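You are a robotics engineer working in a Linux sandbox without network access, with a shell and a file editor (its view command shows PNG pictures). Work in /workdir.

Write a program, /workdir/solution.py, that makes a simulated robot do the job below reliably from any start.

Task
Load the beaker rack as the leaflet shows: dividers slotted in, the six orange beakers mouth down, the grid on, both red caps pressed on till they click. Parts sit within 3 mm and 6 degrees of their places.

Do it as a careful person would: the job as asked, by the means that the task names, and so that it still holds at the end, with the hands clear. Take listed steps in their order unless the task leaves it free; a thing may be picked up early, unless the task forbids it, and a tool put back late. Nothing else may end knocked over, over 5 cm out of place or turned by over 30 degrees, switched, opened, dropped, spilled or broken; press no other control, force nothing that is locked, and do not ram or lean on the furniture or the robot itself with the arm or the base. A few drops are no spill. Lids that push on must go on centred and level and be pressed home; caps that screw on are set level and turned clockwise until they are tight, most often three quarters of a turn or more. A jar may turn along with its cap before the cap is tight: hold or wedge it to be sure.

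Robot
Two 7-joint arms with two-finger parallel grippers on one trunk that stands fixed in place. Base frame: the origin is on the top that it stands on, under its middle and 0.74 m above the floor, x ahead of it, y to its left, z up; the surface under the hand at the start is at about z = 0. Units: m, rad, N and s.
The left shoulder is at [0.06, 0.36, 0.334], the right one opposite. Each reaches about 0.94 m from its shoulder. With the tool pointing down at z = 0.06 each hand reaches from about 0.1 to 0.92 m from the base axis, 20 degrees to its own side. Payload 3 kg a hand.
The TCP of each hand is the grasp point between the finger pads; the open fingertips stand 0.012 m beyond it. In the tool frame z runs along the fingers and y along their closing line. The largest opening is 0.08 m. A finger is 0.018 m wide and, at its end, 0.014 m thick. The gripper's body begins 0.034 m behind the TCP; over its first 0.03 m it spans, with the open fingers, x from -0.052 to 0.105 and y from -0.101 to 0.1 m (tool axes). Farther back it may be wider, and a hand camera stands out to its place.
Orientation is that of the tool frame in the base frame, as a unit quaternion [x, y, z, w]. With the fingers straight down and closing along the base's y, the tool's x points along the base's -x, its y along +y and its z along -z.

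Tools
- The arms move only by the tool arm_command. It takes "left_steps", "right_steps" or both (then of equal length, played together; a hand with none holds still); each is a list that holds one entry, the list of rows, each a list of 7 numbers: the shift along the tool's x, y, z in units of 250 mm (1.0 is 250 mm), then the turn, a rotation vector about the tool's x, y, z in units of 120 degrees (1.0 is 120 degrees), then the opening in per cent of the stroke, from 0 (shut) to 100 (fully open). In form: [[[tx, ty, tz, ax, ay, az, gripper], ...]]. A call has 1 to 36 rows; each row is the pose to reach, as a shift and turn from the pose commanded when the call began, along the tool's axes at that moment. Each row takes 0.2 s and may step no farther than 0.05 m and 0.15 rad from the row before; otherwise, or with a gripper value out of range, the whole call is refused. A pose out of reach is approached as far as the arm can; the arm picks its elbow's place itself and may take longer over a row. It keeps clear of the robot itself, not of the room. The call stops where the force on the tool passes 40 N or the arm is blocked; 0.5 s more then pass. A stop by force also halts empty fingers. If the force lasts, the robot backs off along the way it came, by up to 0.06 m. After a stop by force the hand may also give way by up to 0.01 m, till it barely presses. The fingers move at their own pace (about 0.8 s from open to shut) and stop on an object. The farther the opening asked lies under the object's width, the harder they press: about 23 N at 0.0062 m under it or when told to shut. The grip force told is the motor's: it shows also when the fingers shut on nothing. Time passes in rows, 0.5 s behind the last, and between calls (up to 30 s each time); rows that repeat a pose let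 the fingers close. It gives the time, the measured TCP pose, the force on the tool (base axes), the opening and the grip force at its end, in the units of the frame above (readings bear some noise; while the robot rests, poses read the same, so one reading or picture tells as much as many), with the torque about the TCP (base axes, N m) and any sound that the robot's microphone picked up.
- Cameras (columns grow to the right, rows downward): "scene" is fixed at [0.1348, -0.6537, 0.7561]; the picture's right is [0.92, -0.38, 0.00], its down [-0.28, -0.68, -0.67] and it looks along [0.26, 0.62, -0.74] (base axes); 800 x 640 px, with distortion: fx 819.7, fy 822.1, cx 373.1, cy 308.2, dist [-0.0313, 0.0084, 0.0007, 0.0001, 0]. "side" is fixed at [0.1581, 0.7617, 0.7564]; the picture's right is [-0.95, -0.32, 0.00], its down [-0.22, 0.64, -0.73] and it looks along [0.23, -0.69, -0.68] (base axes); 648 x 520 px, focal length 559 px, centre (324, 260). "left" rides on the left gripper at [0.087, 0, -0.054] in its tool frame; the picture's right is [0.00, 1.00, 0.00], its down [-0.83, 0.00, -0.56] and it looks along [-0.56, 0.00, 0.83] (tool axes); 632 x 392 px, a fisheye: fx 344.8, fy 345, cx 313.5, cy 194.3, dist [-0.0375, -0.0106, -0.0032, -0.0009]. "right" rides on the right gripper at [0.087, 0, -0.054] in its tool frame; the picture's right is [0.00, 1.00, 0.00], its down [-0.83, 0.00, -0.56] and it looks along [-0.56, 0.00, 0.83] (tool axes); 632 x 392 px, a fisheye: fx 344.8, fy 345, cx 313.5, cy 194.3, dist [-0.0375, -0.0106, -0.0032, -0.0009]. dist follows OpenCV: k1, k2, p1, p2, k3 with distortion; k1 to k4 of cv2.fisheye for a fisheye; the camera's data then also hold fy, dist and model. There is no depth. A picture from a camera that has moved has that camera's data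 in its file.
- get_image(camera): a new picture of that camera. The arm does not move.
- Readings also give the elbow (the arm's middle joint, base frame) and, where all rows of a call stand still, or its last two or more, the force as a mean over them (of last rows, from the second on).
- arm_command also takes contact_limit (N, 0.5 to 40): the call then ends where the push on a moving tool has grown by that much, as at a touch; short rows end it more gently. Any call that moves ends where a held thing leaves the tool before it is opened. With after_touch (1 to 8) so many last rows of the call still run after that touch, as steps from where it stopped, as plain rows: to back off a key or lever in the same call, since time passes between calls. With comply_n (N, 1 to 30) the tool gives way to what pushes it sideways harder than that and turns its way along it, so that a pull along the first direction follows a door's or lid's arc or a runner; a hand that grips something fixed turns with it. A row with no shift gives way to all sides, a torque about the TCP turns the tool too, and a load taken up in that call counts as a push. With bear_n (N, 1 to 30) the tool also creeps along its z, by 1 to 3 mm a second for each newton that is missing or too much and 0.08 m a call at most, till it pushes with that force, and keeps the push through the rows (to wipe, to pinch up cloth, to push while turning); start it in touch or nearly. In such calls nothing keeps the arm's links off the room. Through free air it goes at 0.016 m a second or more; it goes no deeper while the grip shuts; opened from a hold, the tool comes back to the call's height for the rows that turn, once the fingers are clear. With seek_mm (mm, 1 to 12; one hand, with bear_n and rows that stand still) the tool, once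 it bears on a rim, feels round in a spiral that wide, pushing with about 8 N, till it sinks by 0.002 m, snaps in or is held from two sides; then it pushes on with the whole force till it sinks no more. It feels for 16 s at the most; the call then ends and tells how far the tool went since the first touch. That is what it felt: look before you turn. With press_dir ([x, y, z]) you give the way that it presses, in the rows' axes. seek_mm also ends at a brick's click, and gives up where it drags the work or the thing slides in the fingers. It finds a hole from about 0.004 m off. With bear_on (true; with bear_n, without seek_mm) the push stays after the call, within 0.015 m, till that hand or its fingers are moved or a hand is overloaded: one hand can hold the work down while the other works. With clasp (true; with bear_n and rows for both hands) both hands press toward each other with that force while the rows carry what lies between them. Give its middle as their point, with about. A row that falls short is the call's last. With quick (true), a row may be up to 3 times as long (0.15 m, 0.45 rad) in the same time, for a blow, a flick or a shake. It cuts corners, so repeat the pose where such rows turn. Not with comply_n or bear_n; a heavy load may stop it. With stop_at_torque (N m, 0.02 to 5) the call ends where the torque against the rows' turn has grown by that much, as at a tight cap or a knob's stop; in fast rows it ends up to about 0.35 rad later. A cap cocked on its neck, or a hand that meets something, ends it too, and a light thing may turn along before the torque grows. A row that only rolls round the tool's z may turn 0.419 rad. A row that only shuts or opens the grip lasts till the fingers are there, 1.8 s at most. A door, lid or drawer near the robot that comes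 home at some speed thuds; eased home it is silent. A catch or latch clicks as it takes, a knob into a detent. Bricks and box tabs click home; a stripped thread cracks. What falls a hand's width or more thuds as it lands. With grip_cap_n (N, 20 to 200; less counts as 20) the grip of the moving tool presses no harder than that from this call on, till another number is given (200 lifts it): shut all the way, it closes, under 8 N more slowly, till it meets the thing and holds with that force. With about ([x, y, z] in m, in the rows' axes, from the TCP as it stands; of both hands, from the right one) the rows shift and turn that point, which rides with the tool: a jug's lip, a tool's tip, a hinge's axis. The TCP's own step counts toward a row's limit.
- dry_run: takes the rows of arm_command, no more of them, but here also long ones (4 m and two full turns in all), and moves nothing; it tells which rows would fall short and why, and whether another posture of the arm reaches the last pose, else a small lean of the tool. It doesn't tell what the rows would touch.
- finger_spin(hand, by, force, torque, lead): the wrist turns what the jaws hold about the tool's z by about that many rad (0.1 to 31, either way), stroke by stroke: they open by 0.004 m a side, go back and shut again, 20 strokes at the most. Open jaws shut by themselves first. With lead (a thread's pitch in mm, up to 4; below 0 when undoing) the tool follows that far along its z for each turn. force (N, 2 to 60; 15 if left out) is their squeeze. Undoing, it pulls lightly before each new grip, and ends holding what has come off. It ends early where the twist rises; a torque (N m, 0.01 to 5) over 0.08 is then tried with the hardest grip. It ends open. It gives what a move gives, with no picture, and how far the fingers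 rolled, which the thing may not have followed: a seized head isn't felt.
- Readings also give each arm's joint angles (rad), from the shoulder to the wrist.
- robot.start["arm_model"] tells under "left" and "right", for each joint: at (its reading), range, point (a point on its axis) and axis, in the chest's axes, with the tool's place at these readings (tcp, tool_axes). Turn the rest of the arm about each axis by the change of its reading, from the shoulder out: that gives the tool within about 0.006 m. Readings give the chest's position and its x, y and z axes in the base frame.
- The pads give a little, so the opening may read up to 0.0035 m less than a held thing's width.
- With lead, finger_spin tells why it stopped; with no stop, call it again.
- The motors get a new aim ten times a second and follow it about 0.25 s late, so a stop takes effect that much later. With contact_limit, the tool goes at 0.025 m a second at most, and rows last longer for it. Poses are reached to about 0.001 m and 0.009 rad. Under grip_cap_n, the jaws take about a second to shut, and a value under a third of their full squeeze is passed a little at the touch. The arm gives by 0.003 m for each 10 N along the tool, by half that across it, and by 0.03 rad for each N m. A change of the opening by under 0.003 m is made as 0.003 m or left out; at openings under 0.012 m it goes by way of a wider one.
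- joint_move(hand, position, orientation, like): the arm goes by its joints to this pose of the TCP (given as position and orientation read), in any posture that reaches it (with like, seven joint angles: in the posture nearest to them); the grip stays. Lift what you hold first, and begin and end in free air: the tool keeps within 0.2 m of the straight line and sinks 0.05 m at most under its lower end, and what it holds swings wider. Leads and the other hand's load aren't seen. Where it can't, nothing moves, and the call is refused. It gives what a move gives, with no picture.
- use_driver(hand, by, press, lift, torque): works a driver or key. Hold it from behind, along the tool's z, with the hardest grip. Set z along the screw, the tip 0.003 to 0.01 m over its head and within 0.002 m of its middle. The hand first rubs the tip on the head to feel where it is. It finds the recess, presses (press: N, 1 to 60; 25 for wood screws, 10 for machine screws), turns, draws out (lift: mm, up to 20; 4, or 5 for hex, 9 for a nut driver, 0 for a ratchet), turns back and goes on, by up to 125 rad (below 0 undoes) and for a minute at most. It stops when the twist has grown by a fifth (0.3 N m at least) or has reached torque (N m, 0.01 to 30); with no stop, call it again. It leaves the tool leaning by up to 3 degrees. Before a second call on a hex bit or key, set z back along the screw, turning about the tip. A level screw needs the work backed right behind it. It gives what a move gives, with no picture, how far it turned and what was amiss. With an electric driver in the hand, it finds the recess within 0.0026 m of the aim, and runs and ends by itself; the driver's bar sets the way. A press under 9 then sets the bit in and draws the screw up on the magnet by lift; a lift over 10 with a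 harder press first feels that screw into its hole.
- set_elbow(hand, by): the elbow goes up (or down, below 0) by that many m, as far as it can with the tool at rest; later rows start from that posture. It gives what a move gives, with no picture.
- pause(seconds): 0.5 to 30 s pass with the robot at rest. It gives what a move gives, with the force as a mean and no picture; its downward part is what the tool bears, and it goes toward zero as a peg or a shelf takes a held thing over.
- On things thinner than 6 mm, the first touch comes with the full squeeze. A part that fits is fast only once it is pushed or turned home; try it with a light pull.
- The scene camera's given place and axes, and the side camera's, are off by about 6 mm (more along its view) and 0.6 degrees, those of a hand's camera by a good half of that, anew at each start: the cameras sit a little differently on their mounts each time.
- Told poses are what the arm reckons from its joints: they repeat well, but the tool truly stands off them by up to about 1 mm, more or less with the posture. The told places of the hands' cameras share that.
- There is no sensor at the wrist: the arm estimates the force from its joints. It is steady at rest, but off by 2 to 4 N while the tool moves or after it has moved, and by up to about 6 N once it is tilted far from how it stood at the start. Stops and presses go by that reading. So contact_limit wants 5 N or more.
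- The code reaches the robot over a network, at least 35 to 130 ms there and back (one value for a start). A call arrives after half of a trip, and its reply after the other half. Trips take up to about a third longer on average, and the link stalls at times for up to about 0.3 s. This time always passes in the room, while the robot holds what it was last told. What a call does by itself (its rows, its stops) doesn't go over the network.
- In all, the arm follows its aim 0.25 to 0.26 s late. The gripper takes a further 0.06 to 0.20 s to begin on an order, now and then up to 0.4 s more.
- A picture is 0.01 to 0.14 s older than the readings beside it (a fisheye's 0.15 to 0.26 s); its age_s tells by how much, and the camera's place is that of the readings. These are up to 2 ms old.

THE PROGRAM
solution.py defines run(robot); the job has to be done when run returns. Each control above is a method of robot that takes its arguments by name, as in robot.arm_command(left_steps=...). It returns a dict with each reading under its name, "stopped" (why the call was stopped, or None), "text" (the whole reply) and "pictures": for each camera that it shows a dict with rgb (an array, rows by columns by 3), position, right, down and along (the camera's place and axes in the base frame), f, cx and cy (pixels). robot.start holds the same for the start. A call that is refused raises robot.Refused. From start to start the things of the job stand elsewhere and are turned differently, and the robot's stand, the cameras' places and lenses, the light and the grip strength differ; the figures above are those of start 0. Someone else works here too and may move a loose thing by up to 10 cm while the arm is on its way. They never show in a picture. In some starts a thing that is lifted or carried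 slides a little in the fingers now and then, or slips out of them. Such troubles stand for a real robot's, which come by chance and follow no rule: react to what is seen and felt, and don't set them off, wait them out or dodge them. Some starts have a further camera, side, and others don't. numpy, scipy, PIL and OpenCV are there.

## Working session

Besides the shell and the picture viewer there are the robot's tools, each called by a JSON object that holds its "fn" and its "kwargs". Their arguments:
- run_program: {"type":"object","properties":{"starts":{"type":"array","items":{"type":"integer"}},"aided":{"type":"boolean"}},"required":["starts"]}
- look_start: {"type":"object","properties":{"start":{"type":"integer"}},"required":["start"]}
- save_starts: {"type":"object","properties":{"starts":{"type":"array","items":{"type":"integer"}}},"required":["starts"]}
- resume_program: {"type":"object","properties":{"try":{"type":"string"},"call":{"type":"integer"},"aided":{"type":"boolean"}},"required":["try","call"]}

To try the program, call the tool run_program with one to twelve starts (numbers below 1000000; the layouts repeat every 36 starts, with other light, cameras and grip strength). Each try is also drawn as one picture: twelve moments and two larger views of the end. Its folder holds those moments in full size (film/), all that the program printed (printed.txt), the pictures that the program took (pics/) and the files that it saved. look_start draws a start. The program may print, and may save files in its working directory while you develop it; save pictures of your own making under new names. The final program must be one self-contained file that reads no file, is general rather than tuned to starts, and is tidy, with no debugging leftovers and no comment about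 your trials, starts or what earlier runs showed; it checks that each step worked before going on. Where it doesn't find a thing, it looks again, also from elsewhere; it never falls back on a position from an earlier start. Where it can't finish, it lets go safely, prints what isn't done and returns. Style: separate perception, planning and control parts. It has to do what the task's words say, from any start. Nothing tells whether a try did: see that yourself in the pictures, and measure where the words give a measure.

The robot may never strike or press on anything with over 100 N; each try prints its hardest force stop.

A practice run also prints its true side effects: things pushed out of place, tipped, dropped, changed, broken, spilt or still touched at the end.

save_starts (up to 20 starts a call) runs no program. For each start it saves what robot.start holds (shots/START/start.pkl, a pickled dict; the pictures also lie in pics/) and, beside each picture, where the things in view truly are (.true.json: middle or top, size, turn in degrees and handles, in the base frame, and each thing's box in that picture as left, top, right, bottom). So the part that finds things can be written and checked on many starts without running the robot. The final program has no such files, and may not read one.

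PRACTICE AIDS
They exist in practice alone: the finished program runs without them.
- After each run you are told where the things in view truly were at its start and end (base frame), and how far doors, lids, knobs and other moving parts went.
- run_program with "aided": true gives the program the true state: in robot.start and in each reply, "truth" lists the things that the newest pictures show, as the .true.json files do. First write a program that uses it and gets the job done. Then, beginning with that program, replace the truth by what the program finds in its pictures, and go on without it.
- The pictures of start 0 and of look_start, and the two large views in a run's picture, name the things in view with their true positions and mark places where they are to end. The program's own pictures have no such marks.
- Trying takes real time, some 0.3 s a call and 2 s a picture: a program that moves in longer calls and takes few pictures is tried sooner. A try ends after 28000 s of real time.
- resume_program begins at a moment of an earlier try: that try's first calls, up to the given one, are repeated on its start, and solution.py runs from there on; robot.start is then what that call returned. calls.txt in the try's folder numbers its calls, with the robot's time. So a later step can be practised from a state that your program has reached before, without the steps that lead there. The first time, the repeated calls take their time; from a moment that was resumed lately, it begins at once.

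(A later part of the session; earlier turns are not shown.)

```bash
cd /workdir && ls && wc -l src/*.py && cat tools/build.sh && cat src/00_head.py src/10_geometry.py src/20_shapes.py
```

```text
lib_built.py
old
pics
runs
shots
solution.py
src
start0
tmp
tools
    47 src/00_head.py
   169 src/10_geometry.py
   269 src/20_shapes.py
   667 src/30_perception.py
   602 src/40_planning.py
   273 src/50_control.py
   482 src/60_job.py
  2509 total
#!/bin/bash
# build.sh [dev] [job file]: joins src/ into solution.py.  SET='python lines' and FROM='run call' are for dev builds.
cd /workdir
JOB=${2:-src/60_job.py}
{ for f in src/[0-5]*.py; do cat $f; printf '\n\n'; done; cat $JOB; } > tmp/joined.py
grep -v '#DEV$' tmp/joined.py > lib_built.py
if [ "$1" = dev ]; then python3 - <<'PY'
import os,pickle,base64
extra=os.environ.get('SET','')
if os.environ.get('FROM'):
    run,call=os.environ['FROM'].split(); states=pickle.load(open(f'runs/{run}/states.pkl','rb'))
    call=max(k for k in states if k<=int(call)); print('resume at call',call)
    extra+='\nRESUME = __import__("pickle").loads(__import__("base64").b64decode(%r))'%base64.b64encode(pickle.dumps(states[call]))
open('solution.py','w').write(open('tmp/joined.py').read()+open('tools/devlog.py').read().replace('#DROPS#',extra))
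PY
else cp lib_built.py solution.py; fi
python3 -c "import ast;ast.parse(open('solution.py').read());ast.parse(open('lib_built.py').read())"
"""Load the beaker rack as its leaflet shows.

The order is: long divider, two short dividers, six beakers mouth down, the
grid, and two caps pressed on until they click.

The file has five parts: geometry, the shapes of the things, perception,
planning and control, followed by the job that ties them together.
Poses are 4 x 4 matrices in the base frame; units are m, rad, N and s.
"""
import contextlib
import itertools
import math
from dataclasses import dataclass, field
from functools import cache, cached_property

import cv2
import numpy as np
from scipy import ndimage
from scipy.optimize import least_squares, linear_sum_assignment
from scipy.spatial.transform import Rotation

DEGREE = math.pi / 180
SIDES = ("right", "left")


class Setback(Exception):
    """A step did not work; it may be tried again."""


class Refusal(Setback):
    """The robot would not carry out a call."""


class Impasse(Setback):
    """An arm has no clear way to where it should go."""


class Loss(Setback):
    """A thing is not where it was thought to be."""

    def __init__(self, thing):
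        super().__init__(f"the {thing.shape.name} is lost")
        self.thing = thing


class GiveUp(Exception):
    """The job cannot be finished."""
# =============================================================================
# Geometry
# =============================================================================

X, Y, Z = np.eye(3)


def pose(position=(0, 0, 0), rotation=None):
    matrix = np.eye(4)
    matrix[:3, 3] = position
    if rotation is not None:
        matrix[:3, :3] = rotation
    return matrix


def shift(x=0.0, y=0.0, z=0.0):
    return pose((x, y, z))


def turn(axis, angle):
    return pose(rotation=Rotation.from_rotvec(np.asarray(axis) * angle).as_matrix())


def twist(vector):
    """The pose of a shift and a rotation vector."""
    return pose(vector[:3], Rotation.from_rotvec(vector[3:]).as_matrix())


def untwist(matrix):
    return np.r_[matrix[:3, 3], Rotation.from_matrix(matrix[:3, :3]).as_rotvec()]


def inverse(matrix):
    return pose(-matrix[:3, :3].T @ matrix[:3, 3], matrix[:3, :3].T)


def apply(matrix, points):
    return np.asarray(points) @ matrix[:3, :3].T + matrix[:3, 3]


def carried(points, poses):
    """The points at each of the poses."""
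    return points @ poses[:, :3, :3].transpose(0, 2, 1) + poses[:, None, :3, 3]


def unit(vectors):
    return vectors / (np.linalg.norm(vectors, axis=-1, keepdims=True) + 1e-12)


def wrap(angle, period=2 * math.pi):
    return (angle + period / 2) % period - period / 2


def heading(matrix):
    """The turn of a pose about the vertical, read from its y axis."""
    return math.atan2(-matrix[0, 1], matrix[1, 1])


def lean(matrix):
    """The angle between a pose's z axis and the vertical."""
    return math.acos(np.clip(matrix[2, 2], -1, 1))


def levelled(matrix):
    """The pose turned about its own z axis until its y axis is level."""
    return matrix @ turn(Z, math.atan2(matrix[2, 1], matrix[2, 0]))


def gap(first, second):
    """The distance and the angle between two poses."""
    step = untwist(inverse(first) @ second)
    return np.linalg.norm(step[:3]), np.linalg.norm(step[3:])


def downward(yaw=0.0, pitch=0.0):
    """A tool orientation with the fingers down.

    At yaw 0 the camera is on the robot's side of the hand; a positive pitch
    lifts the camera and makes it look more steeply down.
    """
    return turn(Z, yaw) @ turn(Y, pitch + math.pi)


@dataclass
class Solid:
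    """A box whose upright edges are rounded by `corner`, grown by `pad`."""

    frame: np.ndarray
    half: np.ndarray
    corner: float = 0.0
    pad: float = 0.0

    @classmethod
    def box(cls, x, y, z, corner=0.0):
        limits = np.array([x, y, z], float)
        return cls(pose(limits.mean(1)), np.abs(np.diff(limits))[:, 0] / 2, corner)

    @classmethod
    def cylinder(cls, radius, z, x=0.0, y=0.0):
        return cls.box((x - radius, x + radius), (y - radius, y + radius), z, radius)

    @classmethod
    def ball(cls, centre, radius):
        return cls(pose(centre), np.zeros(3), pad=radius)

    def moved(self, matrix):
        return Solid(matrix @ self.frame, self.half, self.corner, self.pad)

    def grown(self, margin):
        return Solid(self.frame, self.half, self.corner, self.pad + margin)

    @cached_property
    def bounds(self):
        """The lowest and the highest coordinates of the solid."""
        reach = np.abs(self.frame[:3, :3]) @ self.half + self.pad
        return self.frame[:3, 3] - reach, self.frame[:3, 3] + reach

    def distance(self, points):
        beyond = np.abs((points - self.frame[:3, 3]) @ self.frame[:3, :3]) - self.half
        x, y, z = beyond[..., 0] + self.corner, beyond[..., 1] + self.corner, beyond[..., 2]
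        flat = self._outside(x, y) - self.corner
        return self._outside(flat, z) - self.pad

    @staticmethod
    def _outside(a, b):
        return np.sqrt(np.maximum(a, 0) ** 2 + np.maximum(b, 0) ** 2) + np.minimum(np.maximum(a, b), 0)

    def span(self, eye, rays):
        """The distances at which unit rays from the eye enter and leave this solid."""
        start = (eye - self.frame[:3, 3]) @ self.frame[:3, :3]
        rays = rays @ self.frame[:3, :3] + 1e-9
        half = self.half + self.pad
        first, second = (-half - start) / rays, (half - start) / rays
        enter, leave = np.maximum(np.minimum(first, second).max(1), 0), np.maximum(first, second).min(1)
        if self.corner:
            square = (rays[:, :2] ** 2).sum(1)
            nearest = -(rays[:, :2] @ start[:2]) / square
            room = half[0] ** 2 - ((start[:2] + nearest[:, None] * rays[:, :2]) ** 2).sum(1)
            chord = np.sqrt(np.maximum(room, 0) / square)
            enter, leave = np.maximum(enter, nearest - chord), np.minimum(leave, nearest + chord)
        return enter, leave

    def hides(self, eye, points, slack=0.0015):
        """Which of the points lie behind this solid, seen from the eye."""
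        length = np.linalg.norm(points - eye, axis=1)
        enter, leave = self.span(eye, (points - eye) / length[:, None])
        return np.minimum(leave, length - slack) - enter > 1e-4

    def skin(self, spacing):
        """Points spread over the surface."""
        axes = [np.linspace(-h, h, math.ceil(2 * h / spacing) + 1) for h in self.half]
        points = np.stack(np.meshgrid(*axes), -1).reshape(-1, 3)
        points = points[(np.abs(points) >= self.half - 1e-9).any(1)]
        if self.corner:
            radius = np.linalg.norm(points[:, :2], axis=1, keepdims=True)
            points[:, :2] *= np.minimum(1, self.corner / (radius + 1e-9))
        return apply(self.frame, points)


def placed(solids, matrix):
    return [solid.moved(matrix) for solid in solids]


def grown(solids, margin):
    return [solid.grown(margin) for solid in solids]


def skin_of(solids, spacing):
    return np.vstack([solid.skin(spacing) for solid in solids])
# =============================================================================
# Shapes: the hand, and the parts with their origin in the middle of their foot
# =============================================================================

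STROKE = 0.08
FINGERTIP = 0.012
CAMERA_MOUNT = pose((0.0867, 0, -0.0535),
                    Rotation.from_matrix([[0, -0.8268, -0.5625], [1, 0, 0], [0, -0.5625, 0.8268]]).as_matrix())
BODY_SOLIDS = [
    Solid.box((-0.023, 0.023), (-0.102, 0.102), (-0.06, -0.034)),
    Solid.box((-0.032, 0.032), (-0.104, 0.104), (-0.14, -0.06)),
    Solid.box((-0.053, -0.023), (-0.02, 0.02), (-0.085, -0.043)),
    Solid.box((0.023, 0.075), (-0.008, 0.008), (-0.1, -0.066)),
    Solid.box((0.07, 0.111), (-0.018, 0.018), (-0.084, -0.046)),
]
BODY_SKIN = np.vstack([solid.skin(spacing) for solid, spacing
                       in zip(BODY_SOLIDS, (0.009, 0.03, 0.012, 0.02, 0.012))])


def finger_solids(opening):
    segments = ((0, 0.014, 0.009, (-0.008, FINGERTIP)),
                (0.007, 0.020, 0.0105, (-0.022, -0.008)),
                (0.012, 0.027, 0.0115, (-0.036, -0.022)))
    return [Solid.box((-half, half), (sign * (opening / 2 + near), sign * (opening / 2 + far)), z)
            for sign in (1, -1) for near, far, half, z in segments]


def hand_solids(opening):
    return BODY_SOLIDS + finger_solids(opening)


@cache
def hand_skin(opening):
    return np.vstack([BODY_SKIN, skin_of(finger_solids(opening), 0.008)])


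def fixed_solids(shoulders):
    """The robot's own post and arm bases."""
    solids = [Solid.cylinder(0.06, (0, 0.13), -0.01), Solid.cylinder(0.03, (0, 1.2), -0.05)]
    for x, y, z in shoulders:
        solids += [Solid.cylinder(0.065, (0, z), x, y), Solid.cylinder(0.08, (0, 0.14), x, y),
                   Solid.box((x - 0.16, x + 0.02), (y - 0.1, y + 0.1), (0, 0.09)), Solid.ball((x, y, z), 0.1)]
    return solids


def rectangle(half_x, half_y, x=0.0, y=0.0):
    return np.array([[1, -1], [1, 1], [-1, 1], [-1, -1]]) * (half_x, half_y) + (x, y)


def circle(radius, x=0.0, corners=40):
    angles = np.arange(corners) * 2 * math.pi / corners
    return radius * np.c_[np.cos(angles), np.sin(angles)] + (x, 0)


def loft(layers, spacing, foot=True):
    """Samples on the edges of a body through (polygon, height) layers; a hole runs clockwise.

    Each sample holds a point and the normals of the two faces that meet there.
    """
    rings = np.array([np.c_[polygon, np.full(len(polygon), z)] for polygon, z in layers])
    onward = np.roll(rings, -1, 1)
    walls = unit(np.cross((onward - rings)[:-1], np.diff(rings, axis=0)))
    flat = np.broadcast_to(Z, rings[:1].shape)
    faces = np.concatenate([-flat, walls, flat])
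    before = np.roll(walls, 1, 1)
    level = np.stack([rings, onward, faces[1:], faces[:-1]], 2)[0 if foot else 1:]
    upright = np.stack([rings[:-1], rings[1:], before, walls], 2)
    upright = upright[np.cross(before, walls)[..., 2] > 0] if foot else upright[:0, 0]
    samples = []
    for first, last, *normals in np.concatenate([level.reshape(-1, 4, 3), upright]):
        count = max(1, round(np.linalg.norm(last - first) / spacing))
        samples += [(first + (last - first) * (k + 0.5) / count, *normals) for k in range(count)]
    return np.array(samples)


def prism(polygon, z, spacing, foot=True):
    return loft([(polygon, z[0]), (polygon, z[1])], spacing, foot)


def lathe(profile, spacing, x=0.0, corners=40):
    return loft([(circle(radius, x, corners), z) for radius, z in profile], spacing)


def moved_edges(edges, matrix):
    edges = edges @ matrix[:3, :3].T
    edges[:, 0] += matrix[:3, 3]
    return edges


@dataclass(eq=False)
class Shape:
    """What a kind of thing looks like and what room it takes."""

    name: str
    solids: list
    edges: np.ndarray
    colour: str
    levels: tuple               # heights at which its sections tell it from other things
    contrast: tuple = None      # weights of red, green and blue that make it brighter than its ground
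    creased: bool = True        # whether the edges of its top show against its own sides
    symmetry: float = math.pi   # the turn about its z axis that leaves it as it is; 0 if any does
    lattice: float = 0.0015     # how deep one can look into its solids

    @property
    def round(self):
        return not self.symmetry

    @cached_property
    def skin(self):
        return skin_of(self.solids, 0.012)

    @cached_property
    def middle(self):
        return (self.skin.min(0) + self.skin.max(0)) / 2


RACK_INSIDE = (0.1001, 0.0661)
RACK_RIM = 0.0498
RACK_FLOOR = 0.0048
PIN_X = 0.113
POST_TOP = 0.0875
PIN_TOP = 0.108
CROSS_X = 0.034
CELL_X, CELL_Y = 0.068, 0.034
DIVIDER_HEIGHT = 0.056
DIVIDER_THICKNESS = 0.004
BEAKER_HEIGHT = 0.08
GRID_PLATE = 0.005
GRID_HEIGHT = 0.028
CAP_HEIGHT = 0.02
STAND_TOP = 0.008
STAND_SLOTS = (-0.052, 0, 0.052)


def rack_shape():
    outer, inner = (0.1049, 0.0708), RACK_INSIDE
    edges = [prism(rectangle(*outer), (0.0007, RACK_RIM), 0.004),
             prism(rectangle(*inner)[::-1], (0, RACK_RIM), 0.004, foot=False)]
    for column, row in itertools.product(np.arange(-7.5, 8), np.arange(-4.5, 5)):
        hole = rectangle(0.003, 0.003, 0.012135 * column, 0.0126 * row)
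        edges.append(prism(hole[::-1], (0, RACK_FLOOR), 0.01, foot=False))
    solids = [Solid.box((-outer[0], outer[0]), (-outer[1], outer[1]), (0, RACK_FLOOR))]
    for sign in (1, -1):
        edges += [prism(rectangle(0.0079, 0.0107, sign * PIN_X), (0.0007, POST_TOP), 0.004),
                  lathe([(0.004, POST_TOP), (0.004, PIN_TOP - 0.003), (0.002, PIN_TOP)], 0.002, sign * PIN_X, 10)]
        solids += [Solid.box((sign * inner[0], sign * outer[0]), (-outer[1], outer[1]), (0, RACK_RIM)),
                   Solid.box((-outer[0], outer[0]), (sign * inner[1], sign * outer[1]), (0, RACK_RIM)),
                   Solid.box((sign * 0.1051, sign * 0.1209), (-0.0107, 0.0107), (0, POST_TOP)),
                   Solid.cylinder(0.004, (POST_TOP, PIN_TOP), sign * PIN_X)]
    return Shape("rack", solids, np.vstack(edges), "blue", (0.003, 0.048), (-0.8, 0, 1))


def divider_shape(name, half, windows, top_notches=(), foot_notches=()):
    height, thick = DIVIDER_HEIGHT, DIVIDER_THICKNESS / 2
    outline = [(-half, 0.004), (0.002 - half, 0)]
    for x in foot_notches:
        outline += [(x - 0.0025, 0), (x - 0.0025, height / 2), (x + 0.0025, height / 2), (x + 0.0025, 0)]
    outline += [(half - 0.002, 0), (half, 0.004), (half, height)]
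    for x in top_notches:
        outline += [(x + 0.0025, height), (x + 0.0025, height / 2), (x - 0.0025, height / 2), (x - 0.0025, height)]
    outline += [(-half, height)]
    edges = [prism(np.array(outline), (-thick, thick), 0.004)]
    edges += [prism(rectangle(0.0035, 0.014, x, height / 2)[::-1], (-thick, thick), 0.007)
              for x in sorted({sign * x for x in windows for sign in (1, -1)})]
    solids = [Solid.box((-half, half), (-thick, thick), (0, height))]
    return Shape(name, solids, moved_edges(np.vstack(edges), turn(X, math.pi / 2)), "pale", (0.054,), lattice=0.008)


def grid_shape():
    bar, spine, plate = 0.0024, 0.011, (0, GRID_PLATE)
    columns, rows = np.linspace(-0.0891, 0.0891, 6), (0.026, 0.0432)
    quarter = [(0.125, spine), (columns[-1] + bar, spine), (columns[-1] + bar, rows[1] + bar)]
    half = np.vstack([quarter, np.array(quarter)[::-1] * (-1, 1)])
    edges = [prism(np.vstack([half, -half]), plate, 0.004, foot=False)]
    solids = [Solid.box((-0.125, 0.125), (-spine, spine), plate),
              Solid.box((-0.03, 0.03), (-0.006, 0.006), (0, GRID_HEIGHT))]
    solids += [Solid.box((x - bar, x + bar), (-rows[1], rows[1]), plate) for x in columns]
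    for sign in (1, -1):
        edges.append(prism(circle(0.0045, sign * PIN_X, 16)[::-1], plate, 0.004, foot=False))
        solids += [Solid.box((-0.091, 0.091), (sign * y - bar, sign * y + bar), plate) for y in rows]
        for near, far in ((spine, rows[0] - bar), (rows[0] + bar, rows[1] - bar)):
            for left, right in zip(columns + bar, columns[1:] - bar):
                cell = rectangle((right - left) / 2, (far - near) / 2, (left + right) / 2, sign * (near + far) / 2)
                edges.append(prism(cell[::-1], plate, 0.006, foot=False))
    return Shape("grid", solids, np.vstack(edges), "pale", (0.004,), (0.5, 0, 0.5))


def leaflet_shape():
    half, depth, foot, height = 0.21, 0.184, 0.006, 0.265
    length = math.hypot(height - foot, depth)
    front = shift(z=foot) @ turn(Y, -math.atan2(height - foot, depth))
    board = Solid.box((0, length), (-half, half), (-0.02, 0)).moved(front)
    floor = Solid.box((-0.003, depth + 0.007), (-half, half), (0, foot))
    back = Solid.box((depth - 0.06, depth + 0.007), (-half, half), (0, 0.17))
    edges = prism(rectangle(length / 2, half, length / 2), (-0.001, 0), 0.01, foot=False)
    return Shape("leaflet", [board, floor, back], moved_edges(edges, front), "covered", (0.003,), (1, -0.5, 0.5),
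                 symmetry=2 * math.pi, lattice=0.01)


def stand_shape():
    solids = [Solid.box((-0.06, 0.06), (-0.07, 0.07), (0, STAND_TOP))]
    solids += [Solid.box((x - 0.008, x + 0.008), (slot + y - 0.002, slot + y + 0.002), (STAND_TOP, 0.027))
               for x in (0.049, -0.049) for slot in STAND_SLOTS for y in (0.005, -0.005)]
    edges = prism(rectangle(0.06, 0.07), (0, STAND_TOP), 0.004, foot=False)
    return Shape("divider stand", solids, edges, "wood", (0.004,), (1, -1, 0))


RACK = rack_shape()
STAND = stand_shape()
GRID = grid_shape()
LEAFLET = leaflet_shape()
LONG_DIVIDER = divider_shape("long divider", 0.0993, (0, 0.016, 0.051, 0.067, 0.083),
                             top_notches=(CROSS_X, -CROSS_X))
SHORT_DIVIDER = divider_shape("short divider", 0.0653, (0.018, 0.034, 0.05), foot_notches=(0,))
BEAKER = Shape("beaker", [Solid.cylinder(0.028, (0, 0.03)), Solid.cylinder(0.0262, (0.03, 0.055)),
                          Solid.cylinder(0.025, (0.055, BEAKER_HEIGHT))],
               lathe([(0.0275, 0), (0.0234, 0.0785), (0.0218, BEAKER_HEIGHT)], 0.004),
               "orange", (0.004, 0.04, 0.076), (1, -0.5, -0.5), creased=False, symmetry=0, lattice=1)
CAP = Shape("cap", [Solid.cylinder(0.01, (0, CAP_HEIGHT))],
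            lathe([(0.0097, 0), (0.0097, 0.017), (0.0075, CAP_HEIGHT)], 0.002),
            "red", (0.002, 0.018), (1, -1.5, 0), creased=False, symmetry=0, lattice=1)
DIVIDERS = (LONG_DIVIDER, SHORT_DIVIDER)
ORDER = (*DIVIDERS, BEAKER, GRID, CAP)


@dataclass(eq=False)
class Place:
    """Where a part belongs in the rack, and the height of its foot where it first can touch."""

    shape: Shape
    pose: np.ndarray
    mouth: float


PLACES = [Place(LONG_DIVIDER, shift(z=RACK_FLOOR), RACK_RIM)]
PLACES += [Place(SHORT_DIVIDER, shift(x, 0, RACK_FLOOR) @ turn(Z, math.pi / 2), RACK_RIM)
           for x in (CROSS_X, -CROSS_X)]
PLACES += [Place(BEAKER, shift(x, y, RACK_FLOOR), RACK_FLOOR + DIVIDER_HEIGHT)
           for x in (0, CELL_X, -CELL_X) for y in (CELL_Y, -CELL_Y)]
PLACES += [Place(GRID, shift(z=POST_TOP), PIN_TOP)]
PLACES += [Place(CAP, shift(x, 0, POST_TOP + GRID_PLATE), PIN_TOP) for x in (PIN_X, -PIN_X)]


@dataclass(eq=False)
class Thing:
    """A shape at a pose; `support` is the share of its edges that a picture showed there."""

    shape: Shape
    pose: np.ndarray
    support: float = 0.0

    @property
    def solids(self):
        return placed(self.shape.solids, self.pose)

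    @property
    def skin(self):
        return apply(self.pose, self.shape.skin)

    @property
    def middle(self):
        return apply(self.pose, self.shape.middle)

    def distance(self, points):
        return np.min([solid.distance(points) for solid in self.solids], axis=0)

    def overlaps(self, other):
        """Whether the two take up the same room, so that they cannot both be there."""
        return np.mean(other.distance(self.skin) < 0.003) > 0.4
```

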